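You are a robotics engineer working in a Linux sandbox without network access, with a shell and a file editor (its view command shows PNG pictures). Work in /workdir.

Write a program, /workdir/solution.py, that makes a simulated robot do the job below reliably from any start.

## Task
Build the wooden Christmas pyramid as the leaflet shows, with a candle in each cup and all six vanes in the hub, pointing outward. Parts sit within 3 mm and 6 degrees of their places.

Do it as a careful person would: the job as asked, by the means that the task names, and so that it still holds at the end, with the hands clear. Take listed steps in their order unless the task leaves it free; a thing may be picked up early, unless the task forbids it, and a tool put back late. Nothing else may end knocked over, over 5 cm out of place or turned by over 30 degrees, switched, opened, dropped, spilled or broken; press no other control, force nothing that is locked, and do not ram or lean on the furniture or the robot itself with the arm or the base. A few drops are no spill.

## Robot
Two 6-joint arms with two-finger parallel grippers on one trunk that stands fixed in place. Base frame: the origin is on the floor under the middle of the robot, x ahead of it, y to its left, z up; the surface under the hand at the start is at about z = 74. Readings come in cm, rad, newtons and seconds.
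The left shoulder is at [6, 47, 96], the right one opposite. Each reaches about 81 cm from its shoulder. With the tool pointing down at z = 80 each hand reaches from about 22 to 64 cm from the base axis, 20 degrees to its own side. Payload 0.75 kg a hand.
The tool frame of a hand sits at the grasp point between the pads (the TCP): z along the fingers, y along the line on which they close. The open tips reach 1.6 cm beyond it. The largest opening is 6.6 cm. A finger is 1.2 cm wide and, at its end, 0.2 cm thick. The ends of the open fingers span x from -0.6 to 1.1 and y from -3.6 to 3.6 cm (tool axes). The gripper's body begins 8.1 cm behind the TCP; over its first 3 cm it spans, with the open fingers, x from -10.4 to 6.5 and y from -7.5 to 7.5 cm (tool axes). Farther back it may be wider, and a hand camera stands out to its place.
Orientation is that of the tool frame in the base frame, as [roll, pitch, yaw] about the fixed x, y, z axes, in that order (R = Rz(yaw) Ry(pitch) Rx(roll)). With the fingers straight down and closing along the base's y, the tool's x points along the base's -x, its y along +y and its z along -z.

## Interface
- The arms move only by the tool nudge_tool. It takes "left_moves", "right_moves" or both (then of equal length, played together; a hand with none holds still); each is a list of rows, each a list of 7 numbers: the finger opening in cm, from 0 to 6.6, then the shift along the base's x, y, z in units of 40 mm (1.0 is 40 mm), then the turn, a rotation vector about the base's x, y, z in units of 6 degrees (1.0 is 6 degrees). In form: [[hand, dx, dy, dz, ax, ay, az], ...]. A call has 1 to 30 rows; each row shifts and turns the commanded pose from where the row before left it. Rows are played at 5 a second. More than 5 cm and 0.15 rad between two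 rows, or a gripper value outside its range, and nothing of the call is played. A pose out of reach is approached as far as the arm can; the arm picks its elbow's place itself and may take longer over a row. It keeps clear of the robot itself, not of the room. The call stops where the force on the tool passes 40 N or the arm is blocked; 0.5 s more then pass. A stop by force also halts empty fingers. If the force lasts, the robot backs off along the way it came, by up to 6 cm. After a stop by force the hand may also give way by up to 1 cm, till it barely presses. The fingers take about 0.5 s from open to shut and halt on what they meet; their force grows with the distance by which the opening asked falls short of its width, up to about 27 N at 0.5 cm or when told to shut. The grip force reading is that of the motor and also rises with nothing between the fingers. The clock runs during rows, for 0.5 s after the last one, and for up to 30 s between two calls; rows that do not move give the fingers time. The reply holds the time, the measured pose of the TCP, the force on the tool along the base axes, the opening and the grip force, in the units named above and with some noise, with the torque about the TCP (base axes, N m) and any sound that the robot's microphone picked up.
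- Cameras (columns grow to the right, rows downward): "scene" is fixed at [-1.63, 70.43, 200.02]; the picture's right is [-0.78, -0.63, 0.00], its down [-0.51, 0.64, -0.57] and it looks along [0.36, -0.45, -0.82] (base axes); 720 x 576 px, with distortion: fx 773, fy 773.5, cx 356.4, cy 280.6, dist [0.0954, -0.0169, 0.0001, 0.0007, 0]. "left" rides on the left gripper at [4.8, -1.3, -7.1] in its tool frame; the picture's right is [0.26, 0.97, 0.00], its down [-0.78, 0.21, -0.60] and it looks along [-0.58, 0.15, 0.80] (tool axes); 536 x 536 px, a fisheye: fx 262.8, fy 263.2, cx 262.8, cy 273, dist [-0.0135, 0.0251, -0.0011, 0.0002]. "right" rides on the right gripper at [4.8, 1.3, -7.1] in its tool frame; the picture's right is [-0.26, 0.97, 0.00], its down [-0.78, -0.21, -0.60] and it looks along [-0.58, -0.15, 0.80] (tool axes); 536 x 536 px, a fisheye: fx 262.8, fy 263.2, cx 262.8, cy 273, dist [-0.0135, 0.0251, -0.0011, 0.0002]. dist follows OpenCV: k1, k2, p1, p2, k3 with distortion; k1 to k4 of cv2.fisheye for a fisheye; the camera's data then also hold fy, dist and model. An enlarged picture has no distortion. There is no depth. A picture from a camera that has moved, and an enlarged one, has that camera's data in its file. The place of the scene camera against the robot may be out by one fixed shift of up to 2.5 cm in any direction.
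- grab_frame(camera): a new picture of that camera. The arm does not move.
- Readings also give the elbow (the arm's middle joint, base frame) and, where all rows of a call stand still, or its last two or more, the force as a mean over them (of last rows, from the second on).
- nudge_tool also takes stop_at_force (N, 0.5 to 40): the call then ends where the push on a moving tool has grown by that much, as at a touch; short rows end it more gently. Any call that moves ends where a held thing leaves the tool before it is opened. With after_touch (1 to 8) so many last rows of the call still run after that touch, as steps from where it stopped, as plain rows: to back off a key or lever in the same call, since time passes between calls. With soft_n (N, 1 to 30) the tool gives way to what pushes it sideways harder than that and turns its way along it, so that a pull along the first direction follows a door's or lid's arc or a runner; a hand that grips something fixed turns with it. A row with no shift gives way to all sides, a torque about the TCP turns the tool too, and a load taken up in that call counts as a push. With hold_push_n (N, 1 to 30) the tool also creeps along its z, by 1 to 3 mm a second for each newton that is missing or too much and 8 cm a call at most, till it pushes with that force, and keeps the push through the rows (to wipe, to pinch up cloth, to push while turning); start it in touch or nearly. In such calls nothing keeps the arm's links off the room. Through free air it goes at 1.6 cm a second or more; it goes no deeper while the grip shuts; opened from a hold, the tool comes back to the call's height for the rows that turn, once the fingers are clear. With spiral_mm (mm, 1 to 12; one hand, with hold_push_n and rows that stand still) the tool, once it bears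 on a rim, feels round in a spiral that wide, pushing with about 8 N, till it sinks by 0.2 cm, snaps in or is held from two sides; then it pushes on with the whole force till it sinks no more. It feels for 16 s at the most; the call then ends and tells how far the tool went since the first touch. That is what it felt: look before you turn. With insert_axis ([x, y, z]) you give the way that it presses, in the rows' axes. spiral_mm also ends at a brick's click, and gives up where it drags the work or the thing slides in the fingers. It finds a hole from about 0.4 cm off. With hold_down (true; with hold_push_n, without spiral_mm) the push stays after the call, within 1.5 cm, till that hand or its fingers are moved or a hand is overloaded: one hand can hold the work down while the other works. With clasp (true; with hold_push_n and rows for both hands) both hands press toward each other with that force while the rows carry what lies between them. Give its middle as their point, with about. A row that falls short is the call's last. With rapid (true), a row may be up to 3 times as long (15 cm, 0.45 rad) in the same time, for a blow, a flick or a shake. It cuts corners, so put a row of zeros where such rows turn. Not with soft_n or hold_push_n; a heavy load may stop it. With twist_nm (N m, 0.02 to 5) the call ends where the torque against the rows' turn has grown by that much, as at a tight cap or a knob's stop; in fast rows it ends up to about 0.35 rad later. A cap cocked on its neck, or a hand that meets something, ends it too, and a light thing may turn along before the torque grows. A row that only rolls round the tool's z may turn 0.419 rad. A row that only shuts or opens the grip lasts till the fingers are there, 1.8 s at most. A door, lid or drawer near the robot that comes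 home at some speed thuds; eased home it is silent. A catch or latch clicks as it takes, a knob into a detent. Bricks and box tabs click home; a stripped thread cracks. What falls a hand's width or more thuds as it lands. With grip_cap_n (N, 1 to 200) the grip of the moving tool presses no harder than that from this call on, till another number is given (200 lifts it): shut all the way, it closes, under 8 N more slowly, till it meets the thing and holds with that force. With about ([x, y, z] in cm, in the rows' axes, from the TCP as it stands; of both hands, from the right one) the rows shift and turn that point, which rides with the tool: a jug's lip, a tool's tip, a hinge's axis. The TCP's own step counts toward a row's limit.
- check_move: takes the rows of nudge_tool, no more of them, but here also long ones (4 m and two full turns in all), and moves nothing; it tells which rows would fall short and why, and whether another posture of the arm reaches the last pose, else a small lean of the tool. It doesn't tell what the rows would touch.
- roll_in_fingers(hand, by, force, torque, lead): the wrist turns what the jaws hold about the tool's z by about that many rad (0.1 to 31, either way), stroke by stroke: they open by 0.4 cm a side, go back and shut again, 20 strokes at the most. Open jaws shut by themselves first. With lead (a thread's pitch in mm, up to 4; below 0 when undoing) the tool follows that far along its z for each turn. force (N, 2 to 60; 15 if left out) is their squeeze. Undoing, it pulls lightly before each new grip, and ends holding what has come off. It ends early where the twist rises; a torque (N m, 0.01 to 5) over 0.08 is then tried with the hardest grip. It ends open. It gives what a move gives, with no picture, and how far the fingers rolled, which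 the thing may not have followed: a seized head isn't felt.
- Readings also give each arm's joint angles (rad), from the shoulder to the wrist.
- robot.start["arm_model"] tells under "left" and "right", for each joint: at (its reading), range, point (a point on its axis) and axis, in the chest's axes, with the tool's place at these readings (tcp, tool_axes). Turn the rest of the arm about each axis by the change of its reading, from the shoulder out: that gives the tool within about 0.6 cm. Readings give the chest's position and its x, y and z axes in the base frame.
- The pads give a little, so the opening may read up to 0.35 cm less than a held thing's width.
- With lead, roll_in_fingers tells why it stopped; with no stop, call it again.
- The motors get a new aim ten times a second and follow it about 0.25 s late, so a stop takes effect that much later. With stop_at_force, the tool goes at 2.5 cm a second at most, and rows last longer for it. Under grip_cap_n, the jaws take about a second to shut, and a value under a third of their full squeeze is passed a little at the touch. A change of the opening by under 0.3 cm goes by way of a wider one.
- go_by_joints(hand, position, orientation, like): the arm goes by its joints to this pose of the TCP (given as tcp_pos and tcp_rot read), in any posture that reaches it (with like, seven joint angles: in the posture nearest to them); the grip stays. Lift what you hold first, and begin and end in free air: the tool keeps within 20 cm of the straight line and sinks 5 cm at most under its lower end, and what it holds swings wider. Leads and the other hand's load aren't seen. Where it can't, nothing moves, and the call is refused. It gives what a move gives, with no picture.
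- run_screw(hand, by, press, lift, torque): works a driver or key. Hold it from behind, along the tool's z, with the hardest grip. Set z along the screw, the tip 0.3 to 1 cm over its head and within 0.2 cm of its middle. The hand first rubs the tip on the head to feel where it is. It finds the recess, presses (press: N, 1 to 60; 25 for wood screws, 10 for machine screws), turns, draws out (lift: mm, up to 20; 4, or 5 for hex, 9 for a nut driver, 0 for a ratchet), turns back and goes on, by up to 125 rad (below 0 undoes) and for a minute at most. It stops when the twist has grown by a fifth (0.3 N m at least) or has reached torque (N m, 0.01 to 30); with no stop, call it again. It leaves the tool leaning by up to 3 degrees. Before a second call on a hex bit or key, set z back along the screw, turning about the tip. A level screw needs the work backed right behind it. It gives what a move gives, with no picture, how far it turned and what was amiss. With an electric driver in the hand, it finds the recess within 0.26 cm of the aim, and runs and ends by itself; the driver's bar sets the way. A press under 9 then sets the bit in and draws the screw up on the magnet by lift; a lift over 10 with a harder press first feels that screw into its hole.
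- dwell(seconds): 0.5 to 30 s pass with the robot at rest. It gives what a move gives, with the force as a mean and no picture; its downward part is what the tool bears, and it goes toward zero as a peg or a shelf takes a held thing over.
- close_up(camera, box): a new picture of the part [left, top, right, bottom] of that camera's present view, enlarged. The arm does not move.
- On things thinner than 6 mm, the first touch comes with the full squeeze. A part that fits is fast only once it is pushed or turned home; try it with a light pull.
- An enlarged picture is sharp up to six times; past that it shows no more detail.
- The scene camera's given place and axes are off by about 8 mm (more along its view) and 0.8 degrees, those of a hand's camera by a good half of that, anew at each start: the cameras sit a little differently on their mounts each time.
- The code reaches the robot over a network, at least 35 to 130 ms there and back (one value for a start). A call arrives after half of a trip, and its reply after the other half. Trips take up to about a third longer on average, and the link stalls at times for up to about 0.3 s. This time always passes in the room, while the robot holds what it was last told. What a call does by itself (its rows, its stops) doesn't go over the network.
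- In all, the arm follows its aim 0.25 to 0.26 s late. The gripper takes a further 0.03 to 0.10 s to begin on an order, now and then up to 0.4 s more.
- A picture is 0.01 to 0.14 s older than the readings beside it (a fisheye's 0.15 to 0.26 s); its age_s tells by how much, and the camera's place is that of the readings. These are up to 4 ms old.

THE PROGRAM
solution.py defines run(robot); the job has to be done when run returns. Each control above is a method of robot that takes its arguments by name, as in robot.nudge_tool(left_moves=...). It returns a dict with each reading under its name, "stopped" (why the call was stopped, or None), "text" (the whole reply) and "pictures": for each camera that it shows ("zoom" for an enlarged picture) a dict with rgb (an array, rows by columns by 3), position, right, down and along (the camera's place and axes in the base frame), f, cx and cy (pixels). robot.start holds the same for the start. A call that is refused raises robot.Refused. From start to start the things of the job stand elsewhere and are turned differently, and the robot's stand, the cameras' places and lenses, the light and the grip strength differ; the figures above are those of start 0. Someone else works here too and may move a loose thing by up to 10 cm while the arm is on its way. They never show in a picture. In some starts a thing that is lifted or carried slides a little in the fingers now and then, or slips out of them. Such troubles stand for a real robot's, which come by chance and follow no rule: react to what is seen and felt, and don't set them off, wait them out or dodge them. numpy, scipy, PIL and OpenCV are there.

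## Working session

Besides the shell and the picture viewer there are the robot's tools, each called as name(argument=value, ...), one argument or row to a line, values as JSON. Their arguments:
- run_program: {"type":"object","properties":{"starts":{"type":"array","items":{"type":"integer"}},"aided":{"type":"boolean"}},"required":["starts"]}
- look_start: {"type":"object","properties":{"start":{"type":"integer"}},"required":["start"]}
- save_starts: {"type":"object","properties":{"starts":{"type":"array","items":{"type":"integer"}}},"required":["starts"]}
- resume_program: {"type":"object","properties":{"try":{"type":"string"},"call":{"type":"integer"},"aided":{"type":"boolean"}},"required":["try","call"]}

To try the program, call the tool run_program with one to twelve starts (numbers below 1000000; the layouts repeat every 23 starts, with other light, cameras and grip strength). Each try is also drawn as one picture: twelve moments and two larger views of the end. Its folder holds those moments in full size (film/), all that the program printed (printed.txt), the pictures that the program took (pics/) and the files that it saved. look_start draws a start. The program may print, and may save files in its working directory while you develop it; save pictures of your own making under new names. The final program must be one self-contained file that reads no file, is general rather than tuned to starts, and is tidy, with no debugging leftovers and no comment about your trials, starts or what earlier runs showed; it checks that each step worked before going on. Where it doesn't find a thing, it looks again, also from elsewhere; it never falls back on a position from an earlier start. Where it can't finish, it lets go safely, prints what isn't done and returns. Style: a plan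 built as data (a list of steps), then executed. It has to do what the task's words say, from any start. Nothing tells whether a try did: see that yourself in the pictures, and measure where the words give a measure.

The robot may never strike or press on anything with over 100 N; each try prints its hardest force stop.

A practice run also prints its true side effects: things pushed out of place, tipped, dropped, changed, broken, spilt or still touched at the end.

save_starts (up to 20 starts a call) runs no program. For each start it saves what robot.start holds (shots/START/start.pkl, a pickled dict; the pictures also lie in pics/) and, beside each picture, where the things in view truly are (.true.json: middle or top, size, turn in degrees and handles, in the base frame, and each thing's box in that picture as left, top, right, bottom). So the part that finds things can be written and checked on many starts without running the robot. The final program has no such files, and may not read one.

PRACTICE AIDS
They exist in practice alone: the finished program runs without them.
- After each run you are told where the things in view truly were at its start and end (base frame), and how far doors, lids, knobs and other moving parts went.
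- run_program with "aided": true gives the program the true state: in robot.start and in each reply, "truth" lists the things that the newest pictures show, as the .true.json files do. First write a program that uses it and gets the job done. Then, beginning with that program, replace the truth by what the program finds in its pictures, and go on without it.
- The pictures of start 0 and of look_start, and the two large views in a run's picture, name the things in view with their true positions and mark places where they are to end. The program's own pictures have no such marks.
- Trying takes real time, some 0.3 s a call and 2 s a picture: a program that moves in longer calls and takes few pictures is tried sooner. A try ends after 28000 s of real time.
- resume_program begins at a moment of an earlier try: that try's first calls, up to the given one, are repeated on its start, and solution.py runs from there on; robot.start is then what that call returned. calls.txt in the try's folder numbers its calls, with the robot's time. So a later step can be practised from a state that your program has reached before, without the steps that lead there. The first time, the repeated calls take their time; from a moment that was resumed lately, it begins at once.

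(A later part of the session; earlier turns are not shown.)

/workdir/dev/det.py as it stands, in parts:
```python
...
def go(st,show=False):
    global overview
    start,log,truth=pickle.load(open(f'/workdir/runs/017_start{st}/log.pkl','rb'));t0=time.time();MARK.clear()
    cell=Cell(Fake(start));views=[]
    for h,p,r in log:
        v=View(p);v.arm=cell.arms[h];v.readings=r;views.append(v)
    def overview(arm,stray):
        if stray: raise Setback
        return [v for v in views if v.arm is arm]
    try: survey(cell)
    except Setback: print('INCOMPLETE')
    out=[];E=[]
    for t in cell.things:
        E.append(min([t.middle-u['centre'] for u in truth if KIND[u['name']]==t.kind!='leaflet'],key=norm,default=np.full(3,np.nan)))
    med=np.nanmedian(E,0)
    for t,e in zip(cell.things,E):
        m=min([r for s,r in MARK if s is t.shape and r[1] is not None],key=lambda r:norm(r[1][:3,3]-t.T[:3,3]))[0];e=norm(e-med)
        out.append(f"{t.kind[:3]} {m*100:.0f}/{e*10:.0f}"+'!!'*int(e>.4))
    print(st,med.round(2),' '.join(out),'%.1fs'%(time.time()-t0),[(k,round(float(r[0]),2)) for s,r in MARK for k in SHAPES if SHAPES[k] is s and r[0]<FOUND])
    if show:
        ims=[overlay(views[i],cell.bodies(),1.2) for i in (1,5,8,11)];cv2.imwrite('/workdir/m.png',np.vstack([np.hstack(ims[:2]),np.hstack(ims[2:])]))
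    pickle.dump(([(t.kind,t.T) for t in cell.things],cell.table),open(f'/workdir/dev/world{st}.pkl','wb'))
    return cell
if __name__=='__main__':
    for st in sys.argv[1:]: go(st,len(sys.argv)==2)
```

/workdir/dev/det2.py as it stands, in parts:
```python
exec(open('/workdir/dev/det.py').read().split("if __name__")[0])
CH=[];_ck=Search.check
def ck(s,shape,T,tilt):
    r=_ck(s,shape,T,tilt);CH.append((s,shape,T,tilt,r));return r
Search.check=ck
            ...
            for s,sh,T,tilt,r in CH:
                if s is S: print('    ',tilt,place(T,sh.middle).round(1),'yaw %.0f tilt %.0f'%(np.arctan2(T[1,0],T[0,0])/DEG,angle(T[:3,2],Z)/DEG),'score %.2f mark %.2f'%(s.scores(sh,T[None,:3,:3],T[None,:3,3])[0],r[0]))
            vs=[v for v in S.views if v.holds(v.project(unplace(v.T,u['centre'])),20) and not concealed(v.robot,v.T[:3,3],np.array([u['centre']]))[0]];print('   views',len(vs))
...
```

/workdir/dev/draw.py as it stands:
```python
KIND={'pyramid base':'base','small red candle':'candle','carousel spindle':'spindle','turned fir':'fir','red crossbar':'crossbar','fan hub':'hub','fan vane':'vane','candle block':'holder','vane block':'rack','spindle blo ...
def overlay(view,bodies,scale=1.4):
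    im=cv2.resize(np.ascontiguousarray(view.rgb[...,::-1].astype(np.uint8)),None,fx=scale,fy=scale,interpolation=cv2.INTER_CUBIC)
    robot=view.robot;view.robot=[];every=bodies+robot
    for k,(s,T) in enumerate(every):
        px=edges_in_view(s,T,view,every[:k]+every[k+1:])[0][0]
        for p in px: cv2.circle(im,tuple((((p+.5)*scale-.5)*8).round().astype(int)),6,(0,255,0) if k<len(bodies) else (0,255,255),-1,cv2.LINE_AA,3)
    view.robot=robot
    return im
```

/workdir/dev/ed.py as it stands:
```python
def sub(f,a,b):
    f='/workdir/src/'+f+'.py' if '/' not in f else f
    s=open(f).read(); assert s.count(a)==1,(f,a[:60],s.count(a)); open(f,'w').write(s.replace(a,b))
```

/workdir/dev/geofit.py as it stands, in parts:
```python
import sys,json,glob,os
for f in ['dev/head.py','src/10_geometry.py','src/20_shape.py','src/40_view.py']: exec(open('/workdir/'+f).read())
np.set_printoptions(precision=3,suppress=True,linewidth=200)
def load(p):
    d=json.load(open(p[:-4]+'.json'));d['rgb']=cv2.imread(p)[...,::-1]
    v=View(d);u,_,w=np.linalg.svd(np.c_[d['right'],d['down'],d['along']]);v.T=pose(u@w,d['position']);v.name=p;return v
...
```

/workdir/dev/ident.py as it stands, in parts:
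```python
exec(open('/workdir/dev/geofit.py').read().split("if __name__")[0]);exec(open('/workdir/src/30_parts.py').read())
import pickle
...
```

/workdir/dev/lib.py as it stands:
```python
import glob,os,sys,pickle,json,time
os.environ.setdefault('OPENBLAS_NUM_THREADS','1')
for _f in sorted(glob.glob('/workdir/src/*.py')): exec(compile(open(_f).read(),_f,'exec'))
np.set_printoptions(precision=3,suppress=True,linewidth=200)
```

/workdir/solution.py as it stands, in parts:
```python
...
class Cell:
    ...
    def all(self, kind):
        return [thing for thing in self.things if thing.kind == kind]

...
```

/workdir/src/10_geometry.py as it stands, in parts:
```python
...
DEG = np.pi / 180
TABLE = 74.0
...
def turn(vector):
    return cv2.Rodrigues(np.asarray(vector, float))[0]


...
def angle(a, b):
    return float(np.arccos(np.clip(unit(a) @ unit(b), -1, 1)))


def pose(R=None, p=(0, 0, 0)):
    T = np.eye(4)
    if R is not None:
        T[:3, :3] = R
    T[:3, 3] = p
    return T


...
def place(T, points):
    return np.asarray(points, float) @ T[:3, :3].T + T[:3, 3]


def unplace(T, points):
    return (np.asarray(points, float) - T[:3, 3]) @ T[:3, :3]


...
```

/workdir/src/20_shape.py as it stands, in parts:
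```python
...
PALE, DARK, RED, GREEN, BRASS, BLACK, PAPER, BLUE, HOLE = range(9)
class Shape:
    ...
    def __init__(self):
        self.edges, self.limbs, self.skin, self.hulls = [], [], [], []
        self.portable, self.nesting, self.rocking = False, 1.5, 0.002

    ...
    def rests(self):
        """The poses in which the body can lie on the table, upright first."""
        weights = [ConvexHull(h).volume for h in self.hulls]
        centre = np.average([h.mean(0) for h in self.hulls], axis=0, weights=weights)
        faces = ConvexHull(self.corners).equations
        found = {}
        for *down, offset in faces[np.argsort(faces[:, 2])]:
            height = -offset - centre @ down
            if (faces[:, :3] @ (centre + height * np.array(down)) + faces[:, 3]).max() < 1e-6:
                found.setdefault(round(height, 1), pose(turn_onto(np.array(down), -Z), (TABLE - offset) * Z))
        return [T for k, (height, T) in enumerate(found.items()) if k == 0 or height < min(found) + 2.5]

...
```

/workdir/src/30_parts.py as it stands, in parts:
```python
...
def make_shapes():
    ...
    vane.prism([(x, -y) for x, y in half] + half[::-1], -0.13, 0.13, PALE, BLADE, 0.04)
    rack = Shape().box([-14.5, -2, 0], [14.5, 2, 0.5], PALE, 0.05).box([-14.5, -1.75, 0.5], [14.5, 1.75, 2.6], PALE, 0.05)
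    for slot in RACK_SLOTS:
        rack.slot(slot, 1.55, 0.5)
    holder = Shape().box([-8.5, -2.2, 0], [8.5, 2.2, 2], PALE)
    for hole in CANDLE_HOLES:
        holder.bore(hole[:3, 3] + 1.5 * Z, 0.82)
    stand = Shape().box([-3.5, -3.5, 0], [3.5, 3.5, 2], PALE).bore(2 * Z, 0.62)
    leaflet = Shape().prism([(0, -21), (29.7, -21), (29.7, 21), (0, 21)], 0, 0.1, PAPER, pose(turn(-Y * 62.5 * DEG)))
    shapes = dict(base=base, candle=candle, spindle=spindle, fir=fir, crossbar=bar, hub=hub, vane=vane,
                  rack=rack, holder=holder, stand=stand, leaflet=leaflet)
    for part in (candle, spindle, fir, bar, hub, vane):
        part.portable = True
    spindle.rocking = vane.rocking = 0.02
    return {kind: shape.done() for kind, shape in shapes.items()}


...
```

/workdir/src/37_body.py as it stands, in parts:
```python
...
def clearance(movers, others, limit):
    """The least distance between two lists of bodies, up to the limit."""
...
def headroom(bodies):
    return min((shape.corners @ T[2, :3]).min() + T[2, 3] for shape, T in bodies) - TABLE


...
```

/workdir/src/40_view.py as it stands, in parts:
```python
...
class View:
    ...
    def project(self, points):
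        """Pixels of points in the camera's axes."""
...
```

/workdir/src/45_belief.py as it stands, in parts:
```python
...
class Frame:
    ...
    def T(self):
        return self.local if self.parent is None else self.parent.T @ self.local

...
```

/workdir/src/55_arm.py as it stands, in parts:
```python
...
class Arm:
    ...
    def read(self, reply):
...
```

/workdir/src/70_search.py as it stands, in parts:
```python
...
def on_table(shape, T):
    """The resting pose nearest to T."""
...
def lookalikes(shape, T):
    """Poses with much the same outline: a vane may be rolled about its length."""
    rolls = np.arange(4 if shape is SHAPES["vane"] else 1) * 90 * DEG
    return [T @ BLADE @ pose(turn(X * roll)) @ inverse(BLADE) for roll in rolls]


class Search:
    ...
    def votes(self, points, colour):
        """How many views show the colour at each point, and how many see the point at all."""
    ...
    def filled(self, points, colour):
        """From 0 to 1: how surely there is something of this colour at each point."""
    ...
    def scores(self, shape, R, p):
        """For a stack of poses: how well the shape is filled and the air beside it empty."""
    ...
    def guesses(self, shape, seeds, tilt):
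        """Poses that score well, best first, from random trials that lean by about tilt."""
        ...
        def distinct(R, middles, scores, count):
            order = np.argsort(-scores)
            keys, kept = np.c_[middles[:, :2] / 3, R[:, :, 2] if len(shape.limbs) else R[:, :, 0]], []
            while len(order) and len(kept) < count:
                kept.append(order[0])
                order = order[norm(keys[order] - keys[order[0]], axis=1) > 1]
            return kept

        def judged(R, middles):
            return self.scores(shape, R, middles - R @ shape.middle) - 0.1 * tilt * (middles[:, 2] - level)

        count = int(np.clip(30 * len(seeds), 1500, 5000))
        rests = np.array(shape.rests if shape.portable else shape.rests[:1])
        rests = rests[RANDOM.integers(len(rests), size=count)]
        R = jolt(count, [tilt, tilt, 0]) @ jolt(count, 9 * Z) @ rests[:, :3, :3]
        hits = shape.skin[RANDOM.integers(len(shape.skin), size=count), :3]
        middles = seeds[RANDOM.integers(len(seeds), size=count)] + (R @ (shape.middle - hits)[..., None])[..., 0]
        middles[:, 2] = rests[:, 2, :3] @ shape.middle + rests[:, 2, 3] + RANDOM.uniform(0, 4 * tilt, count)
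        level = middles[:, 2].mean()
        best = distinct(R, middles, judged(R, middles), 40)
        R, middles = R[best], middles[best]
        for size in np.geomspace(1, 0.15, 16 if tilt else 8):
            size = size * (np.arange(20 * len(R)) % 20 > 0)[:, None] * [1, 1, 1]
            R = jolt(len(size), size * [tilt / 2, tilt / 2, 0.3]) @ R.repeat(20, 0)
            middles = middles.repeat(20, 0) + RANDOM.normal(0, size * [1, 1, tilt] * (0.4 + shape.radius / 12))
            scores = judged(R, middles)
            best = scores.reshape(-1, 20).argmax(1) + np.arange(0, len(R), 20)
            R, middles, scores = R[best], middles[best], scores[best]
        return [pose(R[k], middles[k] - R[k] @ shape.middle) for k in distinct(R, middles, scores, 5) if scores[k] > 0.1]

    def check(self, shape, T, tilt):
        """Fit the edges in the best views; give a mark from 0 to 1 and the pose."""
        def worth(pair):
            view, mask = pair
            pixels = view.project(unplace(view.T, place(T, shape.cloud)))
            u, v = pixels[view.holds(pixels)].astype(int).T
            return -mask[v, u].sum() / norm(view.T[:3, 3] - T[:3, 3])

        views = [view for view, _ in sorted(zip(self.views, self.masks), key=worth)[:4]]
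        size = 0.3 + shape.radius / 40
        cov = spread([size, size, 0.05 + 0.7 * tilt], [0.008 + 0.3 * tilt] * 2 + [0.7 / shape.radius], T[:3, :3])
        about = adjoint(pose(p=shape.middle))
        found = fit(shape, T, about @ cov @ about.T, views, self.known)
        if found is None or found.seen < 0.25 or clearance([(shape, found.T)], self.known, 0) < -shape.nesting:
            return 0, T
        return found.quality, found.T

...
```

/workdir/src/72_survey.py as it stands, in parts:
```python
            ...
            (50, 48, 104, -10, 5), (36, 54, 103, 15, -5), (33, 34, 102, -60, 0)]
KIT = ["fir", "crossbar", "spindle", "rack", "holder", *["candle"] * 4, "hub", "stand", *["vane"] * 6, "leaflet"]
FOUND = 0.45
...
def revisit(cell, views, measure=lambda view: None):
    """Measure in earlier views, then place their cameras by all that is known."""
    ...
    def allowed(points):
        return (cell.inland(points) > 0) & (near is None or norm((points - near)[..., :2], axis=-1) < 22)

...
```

View /workdir/m.png

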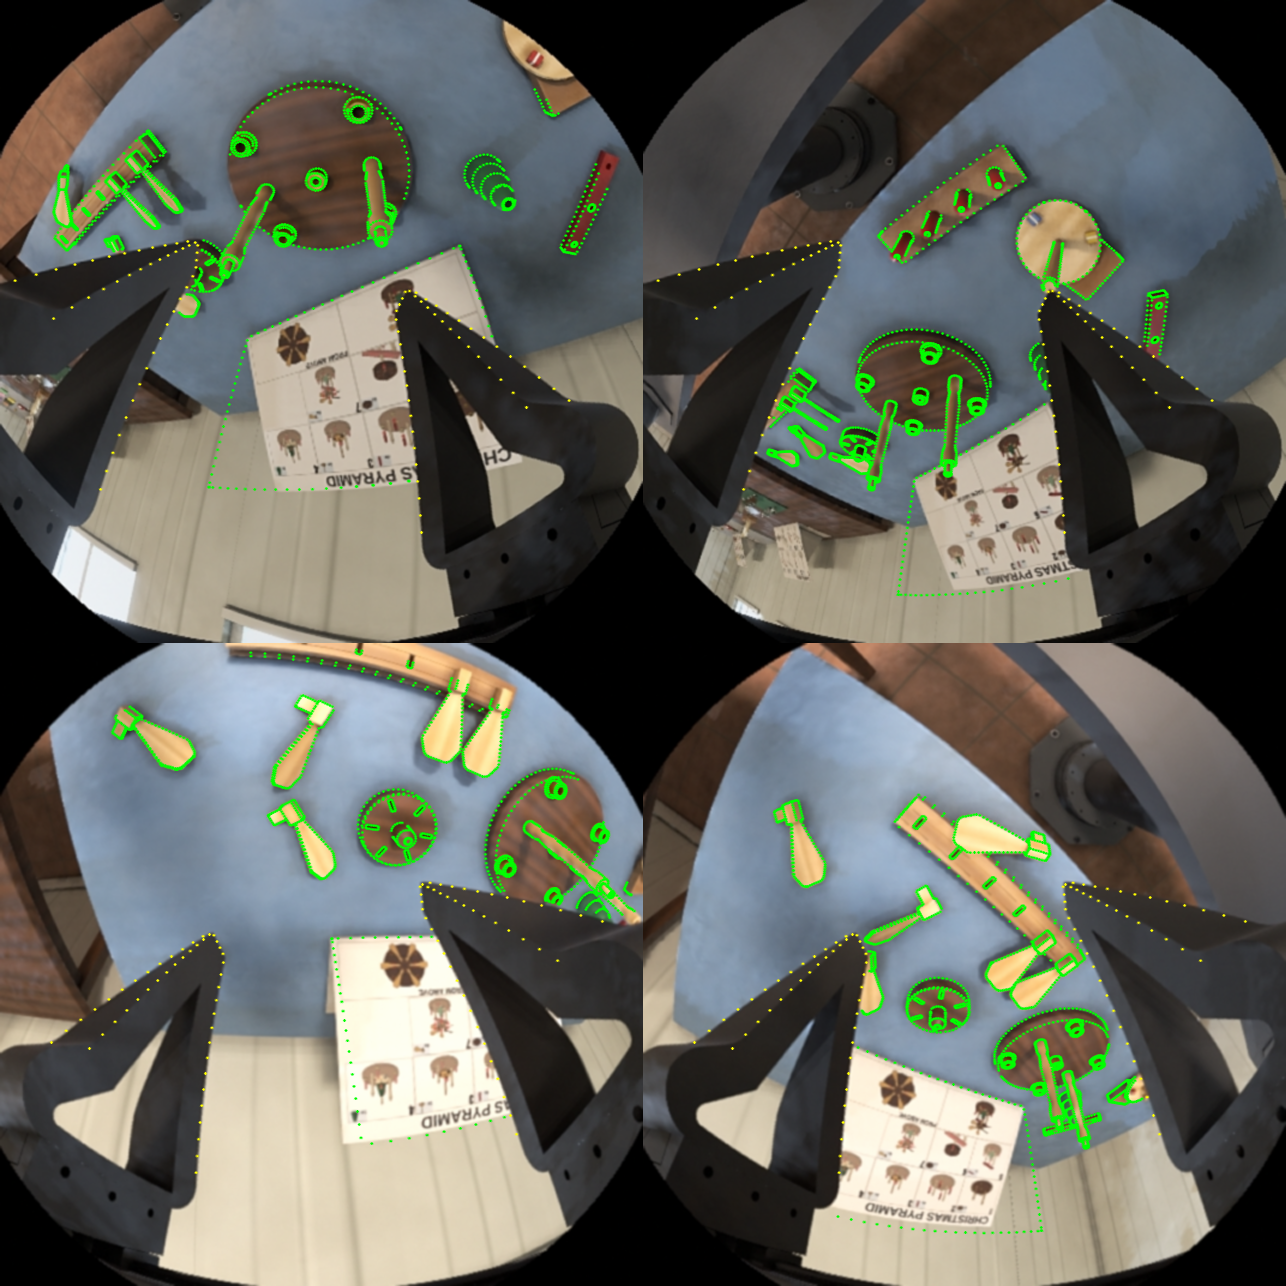

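```bash
cd /workdir; cat > /tmp/r.py <<'E'
exec(open('/workdir/dev/det.py').read().split("if __name__")[0].replace("    return cell","    return cell,views"))
from scipy.optimize import least_squares
cell,V=go(0);revisit(cell,V)
def tri(*obs):
    r=least_squares(lambda P:np.concatenate([V[i].project(unplace(V[i].T,P))-np.array(p)/1.2 for i,p in obs]),[75,0,85]);print(r.x,r.fun);return r.x
a=tri((1,(276,490)),(5,(311,590)),(8,(343,500)));b=tri((11,(350,582)),(1,(521,462)));c=tri((1,(247,338)),(8,(333,295)),(5,(272,479)));d=tri((1,(461,246)),(11,(381,464)))
print(norm(a-b),norm(c-d),norm(a-c),norm(b-d),90-angle(a-c,Z)/DEG,90-angle(b-d,Z)/DEG, cell.all('leaflet')[0].T)
r=cell.all('rack')[0];ims=[]
for v in sorted(V,key=lambda v:norm(v.T[:3,3]-r.middle))[:3]:
    p=v.project(unplace(v.T,r.middle))*1.8;ims.append(cv2.getRectSubPix(overlay(v,[r.body],1.8),(440,440),tuple(p)))
cv2.imwrite('m.png',np.hstack(ims))
print([(t['name'],t['size']) for t in pickle.load(open('runs/017_start6/log.pkl','rb'))[2] if 'block' in t['name']])
E
python3 /tmp/r.py
```

```text
0 [-0.45  0.06  0.02] bas 81/1 fir 73/1 cro 92/2 spi 85/1 rac 60/0 hol 76/1 can 84/1 can 82/2 can 74/2 can 74/3 hub 80/2 sta 83/2 van 85/1 van 84/1 van 85/2 van 79/1 van 75/1 van 67/1 lea 57/nan 12.1s []
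[ 88.725 -20.972 100.291] [ 0.049  0.042 -0.151 -0.838  0.05   0.454]
[ 83.282  20.593 100.648] [-0.157  1.19  -0.089 -0.629]
[ 73.784 -22.391  74.283] [ 0.525 -0.455 -0.064  0.487 -0.925 -0.032]
[69.259 19.384 74.282] [-0.021 -0.202 -0.21   0.273]
41.92102130597402 42.01887261961642 30.027901766268464 29.88824444437714 60.01052003016379 61.9055692508809 [[-0.882  0.111  0.458 71.588]
 [-0.099 -0.994  0.05  -1.717]
 [ 0.461 -0.001  0.888 73.999]
 [ 0.     0.     0.     1.   ]]
[('candle block', [17.0, 4.4, 2.0]), ('vane block', [29.0, 4.0, 2.6]), ('spindle block', [7.0, 7.0, 2.0])]
```

```bash
cd /workdir; python3 - <<'E'
exec(open('dev/ed.py').read())
sub('20_shape',"""        weights = [ConvexHull(h).volume""","""        if not self.portable:
            return [pose(p=TABLE * Z)]
        weights = [ConvexHull(h).volume""")
sub('70_search',"np.array(shape.rests if shape.portable else shape.rests[:1])","np.array(shape.rests)")
sub('30_parts',"pose(turn(-Y * 62.5 * DEG)))","pose(turn(-Y * 61.5 * DEG), 0.2 * Z))")
E
python3 dev/det.py 0 1 2 3 4 > /tmp/a & python3 dev/det.py 6 8 13 14 19 | sed 's/.*hub//'; wait; cat /tmp/a| sed 's/.*hub//'
```

```text
 78/2 sta 90/3 van 84/4 van 81/3 van 78/3 van 81/4!! van 84/1 van 62/5!! 11.5s [('leaflet', 0.22)]
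 74/1 sta 92/2 van 73/1 van 77/2 van 78/1 van 74/2 van 76/2 van 78/2 12.5s [('leaflet', 0.35)]
 81/3 sta 91/3 van 81/2 van 83/4 van 79/2 van 74/3 van 73/4 van 69/6!! 14.8s [('leaflet', 0.3)]
 79/3 sta 80/4!! van 84/4 van 82/4 van 80/5!! van 79/5!! van 82/3 van 77/6!! lea 87/nan 10.7s []
 75/2 sta 88/3 van 80/1 van 83/2 van 76/1 van 74/3 van 74/2 van 73/3 lea 89/nan 9.8s []
 80/2 sta 83/2 van 85/1 van 84/1 van 85/2 van 79/1 van 75/2 van 67/2 13.8s [('leaflet', 0.34)]
 77/1 van 82/1 van 76/1 van 76/1 van 77/1 van 79/1 van 67/1 17.0s [('base', 0.11), ('stand', 0.23), ('leaflet', 0.17)]
 82/1 sta 89/1 van 79/2 van 78/1 van 78/1 van 73/1 van 73/1 van 78/1 lea 90/nan 9.3s []
 82/2 sta 89/2 van 78/1 van 78/1 van 77/1 van 77/2 van 82/2 van 78/2 10.7s [('leaflet', 0.33)]
INCOMPLETE
 79/4 sta 84/2 van 81/3 van 79/4 van 79/1 van 73/5!! van 66/3 14.2s [('base', 0.39), ('vane', 0.34), ('leaflet', 0.26)]
```

View /workdir/m.png

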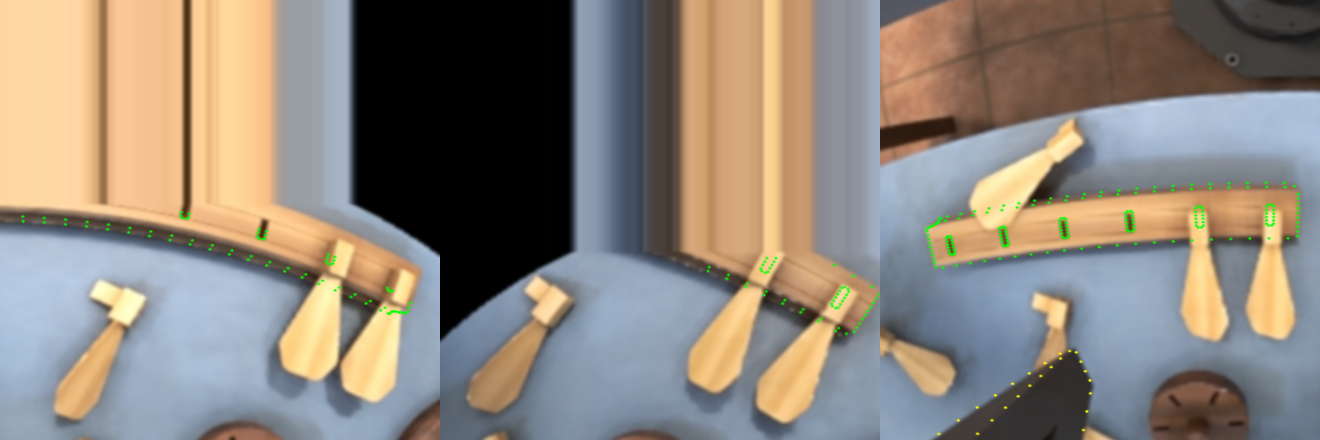

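```bash
cd /workdir; python3 - <<'E'
exec(open('dev/ed.py').read())
sub('30_parts',"""    shapes = dict(base""","""    leaflet.skin = [skin[(skin[:, 2] < 4) & (skin[:, 5] > -0.1)] for skin in leaflet.skin]
    shapes = dict(base""")
sub('72_survey','''KIT = ["fir", "crossbar", "spindle", "rack", "holder", *["candle"] * 4, "hub", "stand", *["vane"] * 6, "leaflet"]''','''KIT = ["leaflet", "fir", "crossbar", "spindle", "rack", "holder", *["candle"] * 4, "hub", "stand", *["vane"] * 6]''')
E
python3 dev/det2.py 4 0 1 2 3 > /tmp/a & python3 dev/det.py 6 8 13 14 19 | sed 's/fir.*hub//'; wait; cat /tmp/a| sed 's/fir.*hub//'
```

```text
6 [ 0.28 -0.41 -0.  ] bas 65/2 lea 83/nan  77/3 sta 92/3 van 81/4 van 80/5!! van 80/3 van 84/1 van 79/5!! van 55/6!! 10.2s []
8 [-0.27 -0.09  0.  ] bas 73/1  74/1 sta 93/2 van 78/1 van 75/2 van 78/2 van 74/1 van 76/2 van 77/2 10.0s [('leaflet', 0.22)]
INCOMPLETE
13 [0.39 0.51 0.  ] bas 58/1  81/3 sta 81/3 van 83/2 van 83/4 van 82/2 van 74/6!! van 68/4 17.4s [('leaflet', 0.18), ('spindle', 0.25), ('vane', 0.39)]
14 [-0.51  0.38  0.  ] bas 70/1 lea 85/nan  79/3 sta 83/3 van 82/4 van 80/3 van 79/5!! van 83/4!! van 82/2 van 76/6!! 9.3s []
19 [0.46 0.19 0.01] bas 72/1 lea 88/nan  76/2 sta 88/3 van 80/1 van 82/2 van 74/3 van 77/1 van 75/2 van 71/3 9.8s []
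4 [0.45 0.31 0.03] bas 70/1 lea 84/nan  80/4 sta 82/1 van 80/3 van 80/4 van 78/1 van 73/5!! van 67/3 van 62/14!! 13.4s [('base', 0.39)]
  lost candle [39.0, 36.9, 78.1] -96.0 0 inland 14.0
     0 [39.3 37.1 78.1] yaw -96 tilt 0 score 0.07 mark 0.72
     0 [38.9 33.2 78.1] yaw -96 tilt 0 score 0.07 mark 0.76
   views 5
  lost vane [32.3, -9.2, 76.0] 98.0 25 inland 7.3
     0 [ 26.1 -18.2  76.7] yaw 175 tilt 0 score 0.13 mark 0.20
     0 [21.3 67.7 75.3] yaw -143 tilt 148 score 0.36 mark 0.08
     0 [20.7 68.6 75.1] yaw -143 tilt 77 score 0.12 mark 0.21
     0 [20.9 68.5 75.1] yaw -143 tilt 77 score 0.09 mark 0.20
     0 [21.6 67.6 75.3] yaw -144 tilt 90 score 0.09 mark 0.17
     0 [23.1 67.  75.3] yaw 18 tilt 90 score 0.26 mark 0.05
     0 [23.2 66.2 75.3] yaw 19 tilt 148 score 0.05 mark 0.03
     0 [23.6 65.5 75.1] yaw 16 tilt 77 score 0.21 mark 0.04
     0 [23.5 66.3 75.1] yaw 29 tilt 77 score 0.20 mark 0.02
     0 [ 87.9 -14.8  75.3] yaw 11 tilt 148 score 0.23 mark 0.24
     0 [ 88.1 -15.9  75.1] yaw 11 tilt 77 score 0.13 mark 0.15
     0 [ 88.  -15.7  75.1] yaw 11 tilt 77 score 0.14 mark 0.15
     0 [ 87.8 -14.6  75.3] yaw 10 tilt 90 score 0.11 mark 0.17
     0 [32.7 -7.4 75.3] yaw 109 tilt 148 score 0.19 mark 0.27
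     0 [33.7 -7.1 75.1] yaw 109 tilt 77 score 0.08 mark 0.16
     0 [33.5 -7.3 75.1] yaw 109 tilt 77 score 0.07 mark 0.19
     0 [32.5 -7.6 75.3] yaw 108 tilt 90 score 0.11 mark 0.55
     0 [33.4 -9.2 75.1] yaw -87 tilt 77 score 0.19 mark 0.30
     0 [34.3 -9.2 75.3] yaw -99 tilt 90 score 0.12 mark 0.27
     0 [34.9 -9.  75.3] yaw -86 tilt 90 score 0.09 mark 0.27
     0 [34.  -9.  75.3] yaw -87 tilt 148 score 0.10 mark 0.26
     0.6 [20.7 70.6 74.9] yaw 4 tilt 88 score 0.40 mark 0.28
     0.6 [20.6 69.8 75.7] yaw 4 tilt 172 score 0.26 mark 0.13
     0.6 [20.8 69.  75. ] yaw 4 tilt 92 score 0.44 mark 0.27
     0.6 [20.9 69.8 74.2] yaw 4 tilt 8 score -0.18 mark 0.13
     0.6 [34.4 -9.8 75.5] yaw -91 tilt 65 score 0.39 mark 0.29
     0.6 [34.  -9.9 76.5] yaw -91 tilt 154 score 0.13 mark 0.43
     0.6 [33.  -9.8 76.2] yaw -91 tilt 115 score 0.37 mark 0.36
     0.6 [33.4 -9.8 75.1] yaw -91 tilt 26 score 0.09 mark 0.61
     0.6 [34.4 -9.7 75.5] yaw 89 tilt 118 score 0.35 mark 0.33
     0.6 [34.1 -9.5 74.5] yaw 89 tilt 30 score -0.23 mark 0.53
     0.6 [33.  -9.6 74.8] yaw 89 tilt 62 score 0.05 mark 0.48
     0.6 [33.3 -9.8 75.8] yaw 89 tilt 150 score 0.15 mark 0.67
     0.6 [ 87.9 -15.5  74.5] yaw 7 tilt 57 score 0.21 mark 0.30
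     0.6 [ 87.7 -14.4  74.2] yaw 7 tilt 34 score -0.33 mark 0.31
     0.6 [ 87.8 -14.2  75.3] yaw 7 tilt 123 score 0.20 mark 0.39
     0.6 [ 87.9 -15.2  75.5] yaw 7 tilt 146 score 0.03 mark 0.24
     0.6 [33.5 -6.2 75.4] yaw 96 tilt 18 score 0.24 mark 0.36
     0.6 [33.  -6.1 76.3] yaw 96 tilt 106 score 0.10 mark 0.31
     0.6 [33.9 -6.  76.9] yaw 96 tilt 162 score 0.11 mark 0.32
     0.6 [34.5 -6.  75.9] yaw 96 tilt 74 score 0.08 mark 0.21
   views 3
0 [-0.49  0.12  0.02] bas 81/1 lea 89/nan  79/1 sta 83/2 van 86/1 van 84/1 van 85/2 van 80/1 van 66/1 van 73/1 10.6s []
1 [-0.11 -0.44  0.  ] bas 69/1  77/1 van 78/1 van 76/1 van 78/1 van 77/1 van 79/1 van 69/1 15.3s [('base', 0.11), ('leaflet', 0.34), ('stand', 0.27)]
  lost stand [50.3, 43.9, 75.0] -89.0 0 inland 21.3
     0 [ 45.8 -33.5  75. ] yaw -168 tilt 0 score 0.38 mark 0.22
     0 [ 43.4 -35.   75. ] yaw 133 tilt 0 score 0.35 mark 0.12
     0 [ 46.2 -12.4  75. ] yaw 137 tilt 0 score 0.34 mark 0.12
     0 [ 48.6 -13.2  75. ] yaw -180 tilt 0 score 0.33 mark 0.27
     0 [ 43.4 -35.1  75. ] yaw -50 tilt 0 score 0.32 mark 0.11
   views 4
2 [ 0.25 -0.06  0.  ] bas 68/1 lea 89/nan  81/1 sta 90/1 van 80/2 van 79/1 van 78/1 van 74/1 van 76/1 van 73/1 9.3s []
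3 [-0.65  0.08  0.  ] bas 75/1 lea 89/nan  83/1 sta 89/2 van 79/1 van 77/1 van 83/1 van 80/1 van 76/2 van 76/2 9.1s []
```

```bash
cd /workdir; python3 - <<'E'
exec(open('dev/ed.py').read())
s=open('src/70_search.py').read()
i=s.index("        if found is None or found.seen < 0.25")
s=s[:i]+'''        if found is None or found.seen < 0.25:
            return 0, T
        body = [(shape, found.T)]
        overlap = -min(clearance(body, self.known, 0) + nested, headroom(body) + 0.3, 0)
        blue, every = self.votes(place(found.T, shape.skin[:, :3] - 0.12 * shape.skin[:, 3:6]), BLUE)
        return found.quality - 0.5 * overlap - 2 * max(blue.sum() / (every.sum() + 1) - 0.03, 0), found.T

    def find(self, shape, allowed, likely=()):
        """The best mark and pose for a thing of this shape over the allowed part of the table."""
        def best():
            return max(found, key=lambda pair: pair[0])

        found = [(0, None)] + [self.check(shape, T, 0, 2) for T in likely
                               if self.scores(shape, T[None, :3, :3], T[None, :3, 3])[0] > 0.05]
        spots = self.floor[allowed(self.floor)]
        spots = np.vstack([spots + 0.9 * Z, spots + [0.5, 0.5, 2.0], spots + [0.5, 0, 3.5]])
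        seeds = spots[self.filled(spots, shape.colour) > 0.45]
        for tilt, enough in ((0, 0.7), (0.6, 0.7), (0, 0.6), (0.6, 0.6), (0, 0.5), (0.6, 0.5)) if len(seeds) else ():
            tilt *= shape.portable
            for T in self.guesses(shape, seeds, tilt) if best()[0] < enough else ():
                for twin in lookalikes(shape, T) if best()[0] < 0.7 else ():
                    mark, twin = self.check(shape, twin if tilt else on_table(shape, twin), tilt)
                    found.append((mark - 0.08 * tilt, twin))
        return best()


'''
s=s.replace("def check(self, shape, T, tilt):","def check(self, shape, T, tilt, nested=0.3):").replace("distinct(R, middles, scores, 5)","distinct(R, middles, scores, 7)")
open('src/70_search.py','w').write(s)
sub('20_shape',"self.portable, self.nesting, self.rocking = False, 1.5, 0.002","self.portable, self.rocking = False, 0.002")
sub('dev/det2.py',"def ck(s,shape,T,tilt):\n    r=_ck(s,shape,T,tilt)","def ck(s,shape,T,tilt,*a):\n    r=_ck(s,shape,T,tilt,*a)")
sub('dev/det2.py',"if s is S: print","if s is S and r[0]>.3: print")
sub('dev/det.py',"'!!'*int(e>.4)","'!!'*int(e>.75)")
E
python3 dev/det.py 4 0 1 2 3 > /tmp/a & python3 dev/det.py 6 8 13 14 19 ; wait; cat /tmp/a
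```

```text
6 [ 0.28 -0.37 -0.  ] bas 65/2 lea 83/nan fir 70/3 cro 87/3 spi 85/5 rac 66/6 hol 79/1 can 87/5 can 74/1 can 83/1 can 77/2 hub 77/3 sta 90/3 van 81/5 van 80/4 van 78/3 van 84/1 van 80/5 van 62/6 11.1s []
8 [-0.27 -0.03  0.01] bas 67/0 lea 80/nan fir 63/1 cro 89/2 spi 87/1 rac 74/3 hol 75/1 can 87/1 can 74/3 can 71/2 can 74/4 hub 74/1 sta 92/1 van 75/1 van 80/2 van 75/2 van 76/1 van 79/1 van 77/1 13.2s []
13 [0.45 0.54 0.  ] bas 60/1 lea 87/nan fir 67/1 cro 91/3 spi 78/3 rac 70/2 hol 71/2 can 86/3 can 78/2 can 72/4 can 71/2 hub 81/3 sta 92/3 van 81/2 van 83/4 van 81/2 van 74/3 van 70/3 van 75/5 24.5s [('base', 0.44), ('base', 0.38)]
14 [-0.47  0.37  0.  ] bas 71/1 lea 85/nan fir 60/3 cro 92/2 spi 84/4 rac 72/2 hol 76/2 can 85/2 can 84/5 can 59/9!! can 62/4 hub 78/3 sta 79/4 van 83/4 van 82/3 van 78/5 van 80/5 van 82/2 van 74/6 8.7s []
19 [0.44 0.19 0.  ] bas 73/1 lea 88/nan fir 63/1 cro 83/1 spi 78/2 rac 67/1 hol 70/1 can 79/2 can 74/1 can 64/2 can 62/2 hub 75/2 sta 89/3 van 80/1 van 78/1 van 73/3 van 82/2 van 76/2 van 71/3 10.0s []
4 [0.46 0.31 0.02] bas 70/1 lea 84/nan fir 69/1 cro 90/2 spi 83/2 rac 60/2 hol 69/1 can 77/2 can 74/2 can 67/3 can 67/12!! hub 79/3 sta 80/1 van 81/3 van 71/4 van 79/4 van 79/1 van 76/2 van 67/3 16.1s [('base', 0.27)]
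0 [-0.49  0.14  0.01] bas 86/1 lea 89/nan fir 72/1 cro 92/2 spi 86/1 rac 56/0 hol 75/1 can 85/1 can 82/1 can 73/1 can 74/3 hub 80/1 sta 82/2 van 85/1 van 84/1 van 84/2 van 79/1 van 75/1 van 67/1 15.6s []
1 [-0.18 -0.44 -0.  ] bas 71/0 lea 82/nan fir 70/1 cro 71/0 spi 75/5 rac 54/1 hol 69/1 can 91/2 can 79/3 can 67/2 can 64/1 hub 78/0 van 82/1 van 79/1 van 77/1 van 79/1 van 77/1 van 68/1 27.1s [('base', 0.05), ('stand', 0.0)]
2 [ 0.25 -0.06  0.  ] bas 70/1 lea 89/nan fir 71/1 cro 90/1 spi 83/2 rac 72/2 hol 75/0 can 87/1 can 87/4 can 85/5 can 83/2 hub 81/1 sta 89/1 van 79/2 van 75/1 van 72/1 van 72/1 van 75/1 van 75/1 8.2s []
3 [-0.3   0.33  0.  ] bas 70/1 lea 84/nan fir 69/0 cro 80/1 spi 85/2 rac 69/1 hol 74/1 can 90/1 can 76/1 can 70/2 can 59/2 hub 82/2 sta 88/2 van 79/1 van 78/1 van 78/1 van 77/1 van 76/2 van 76/2 11.0s []
```

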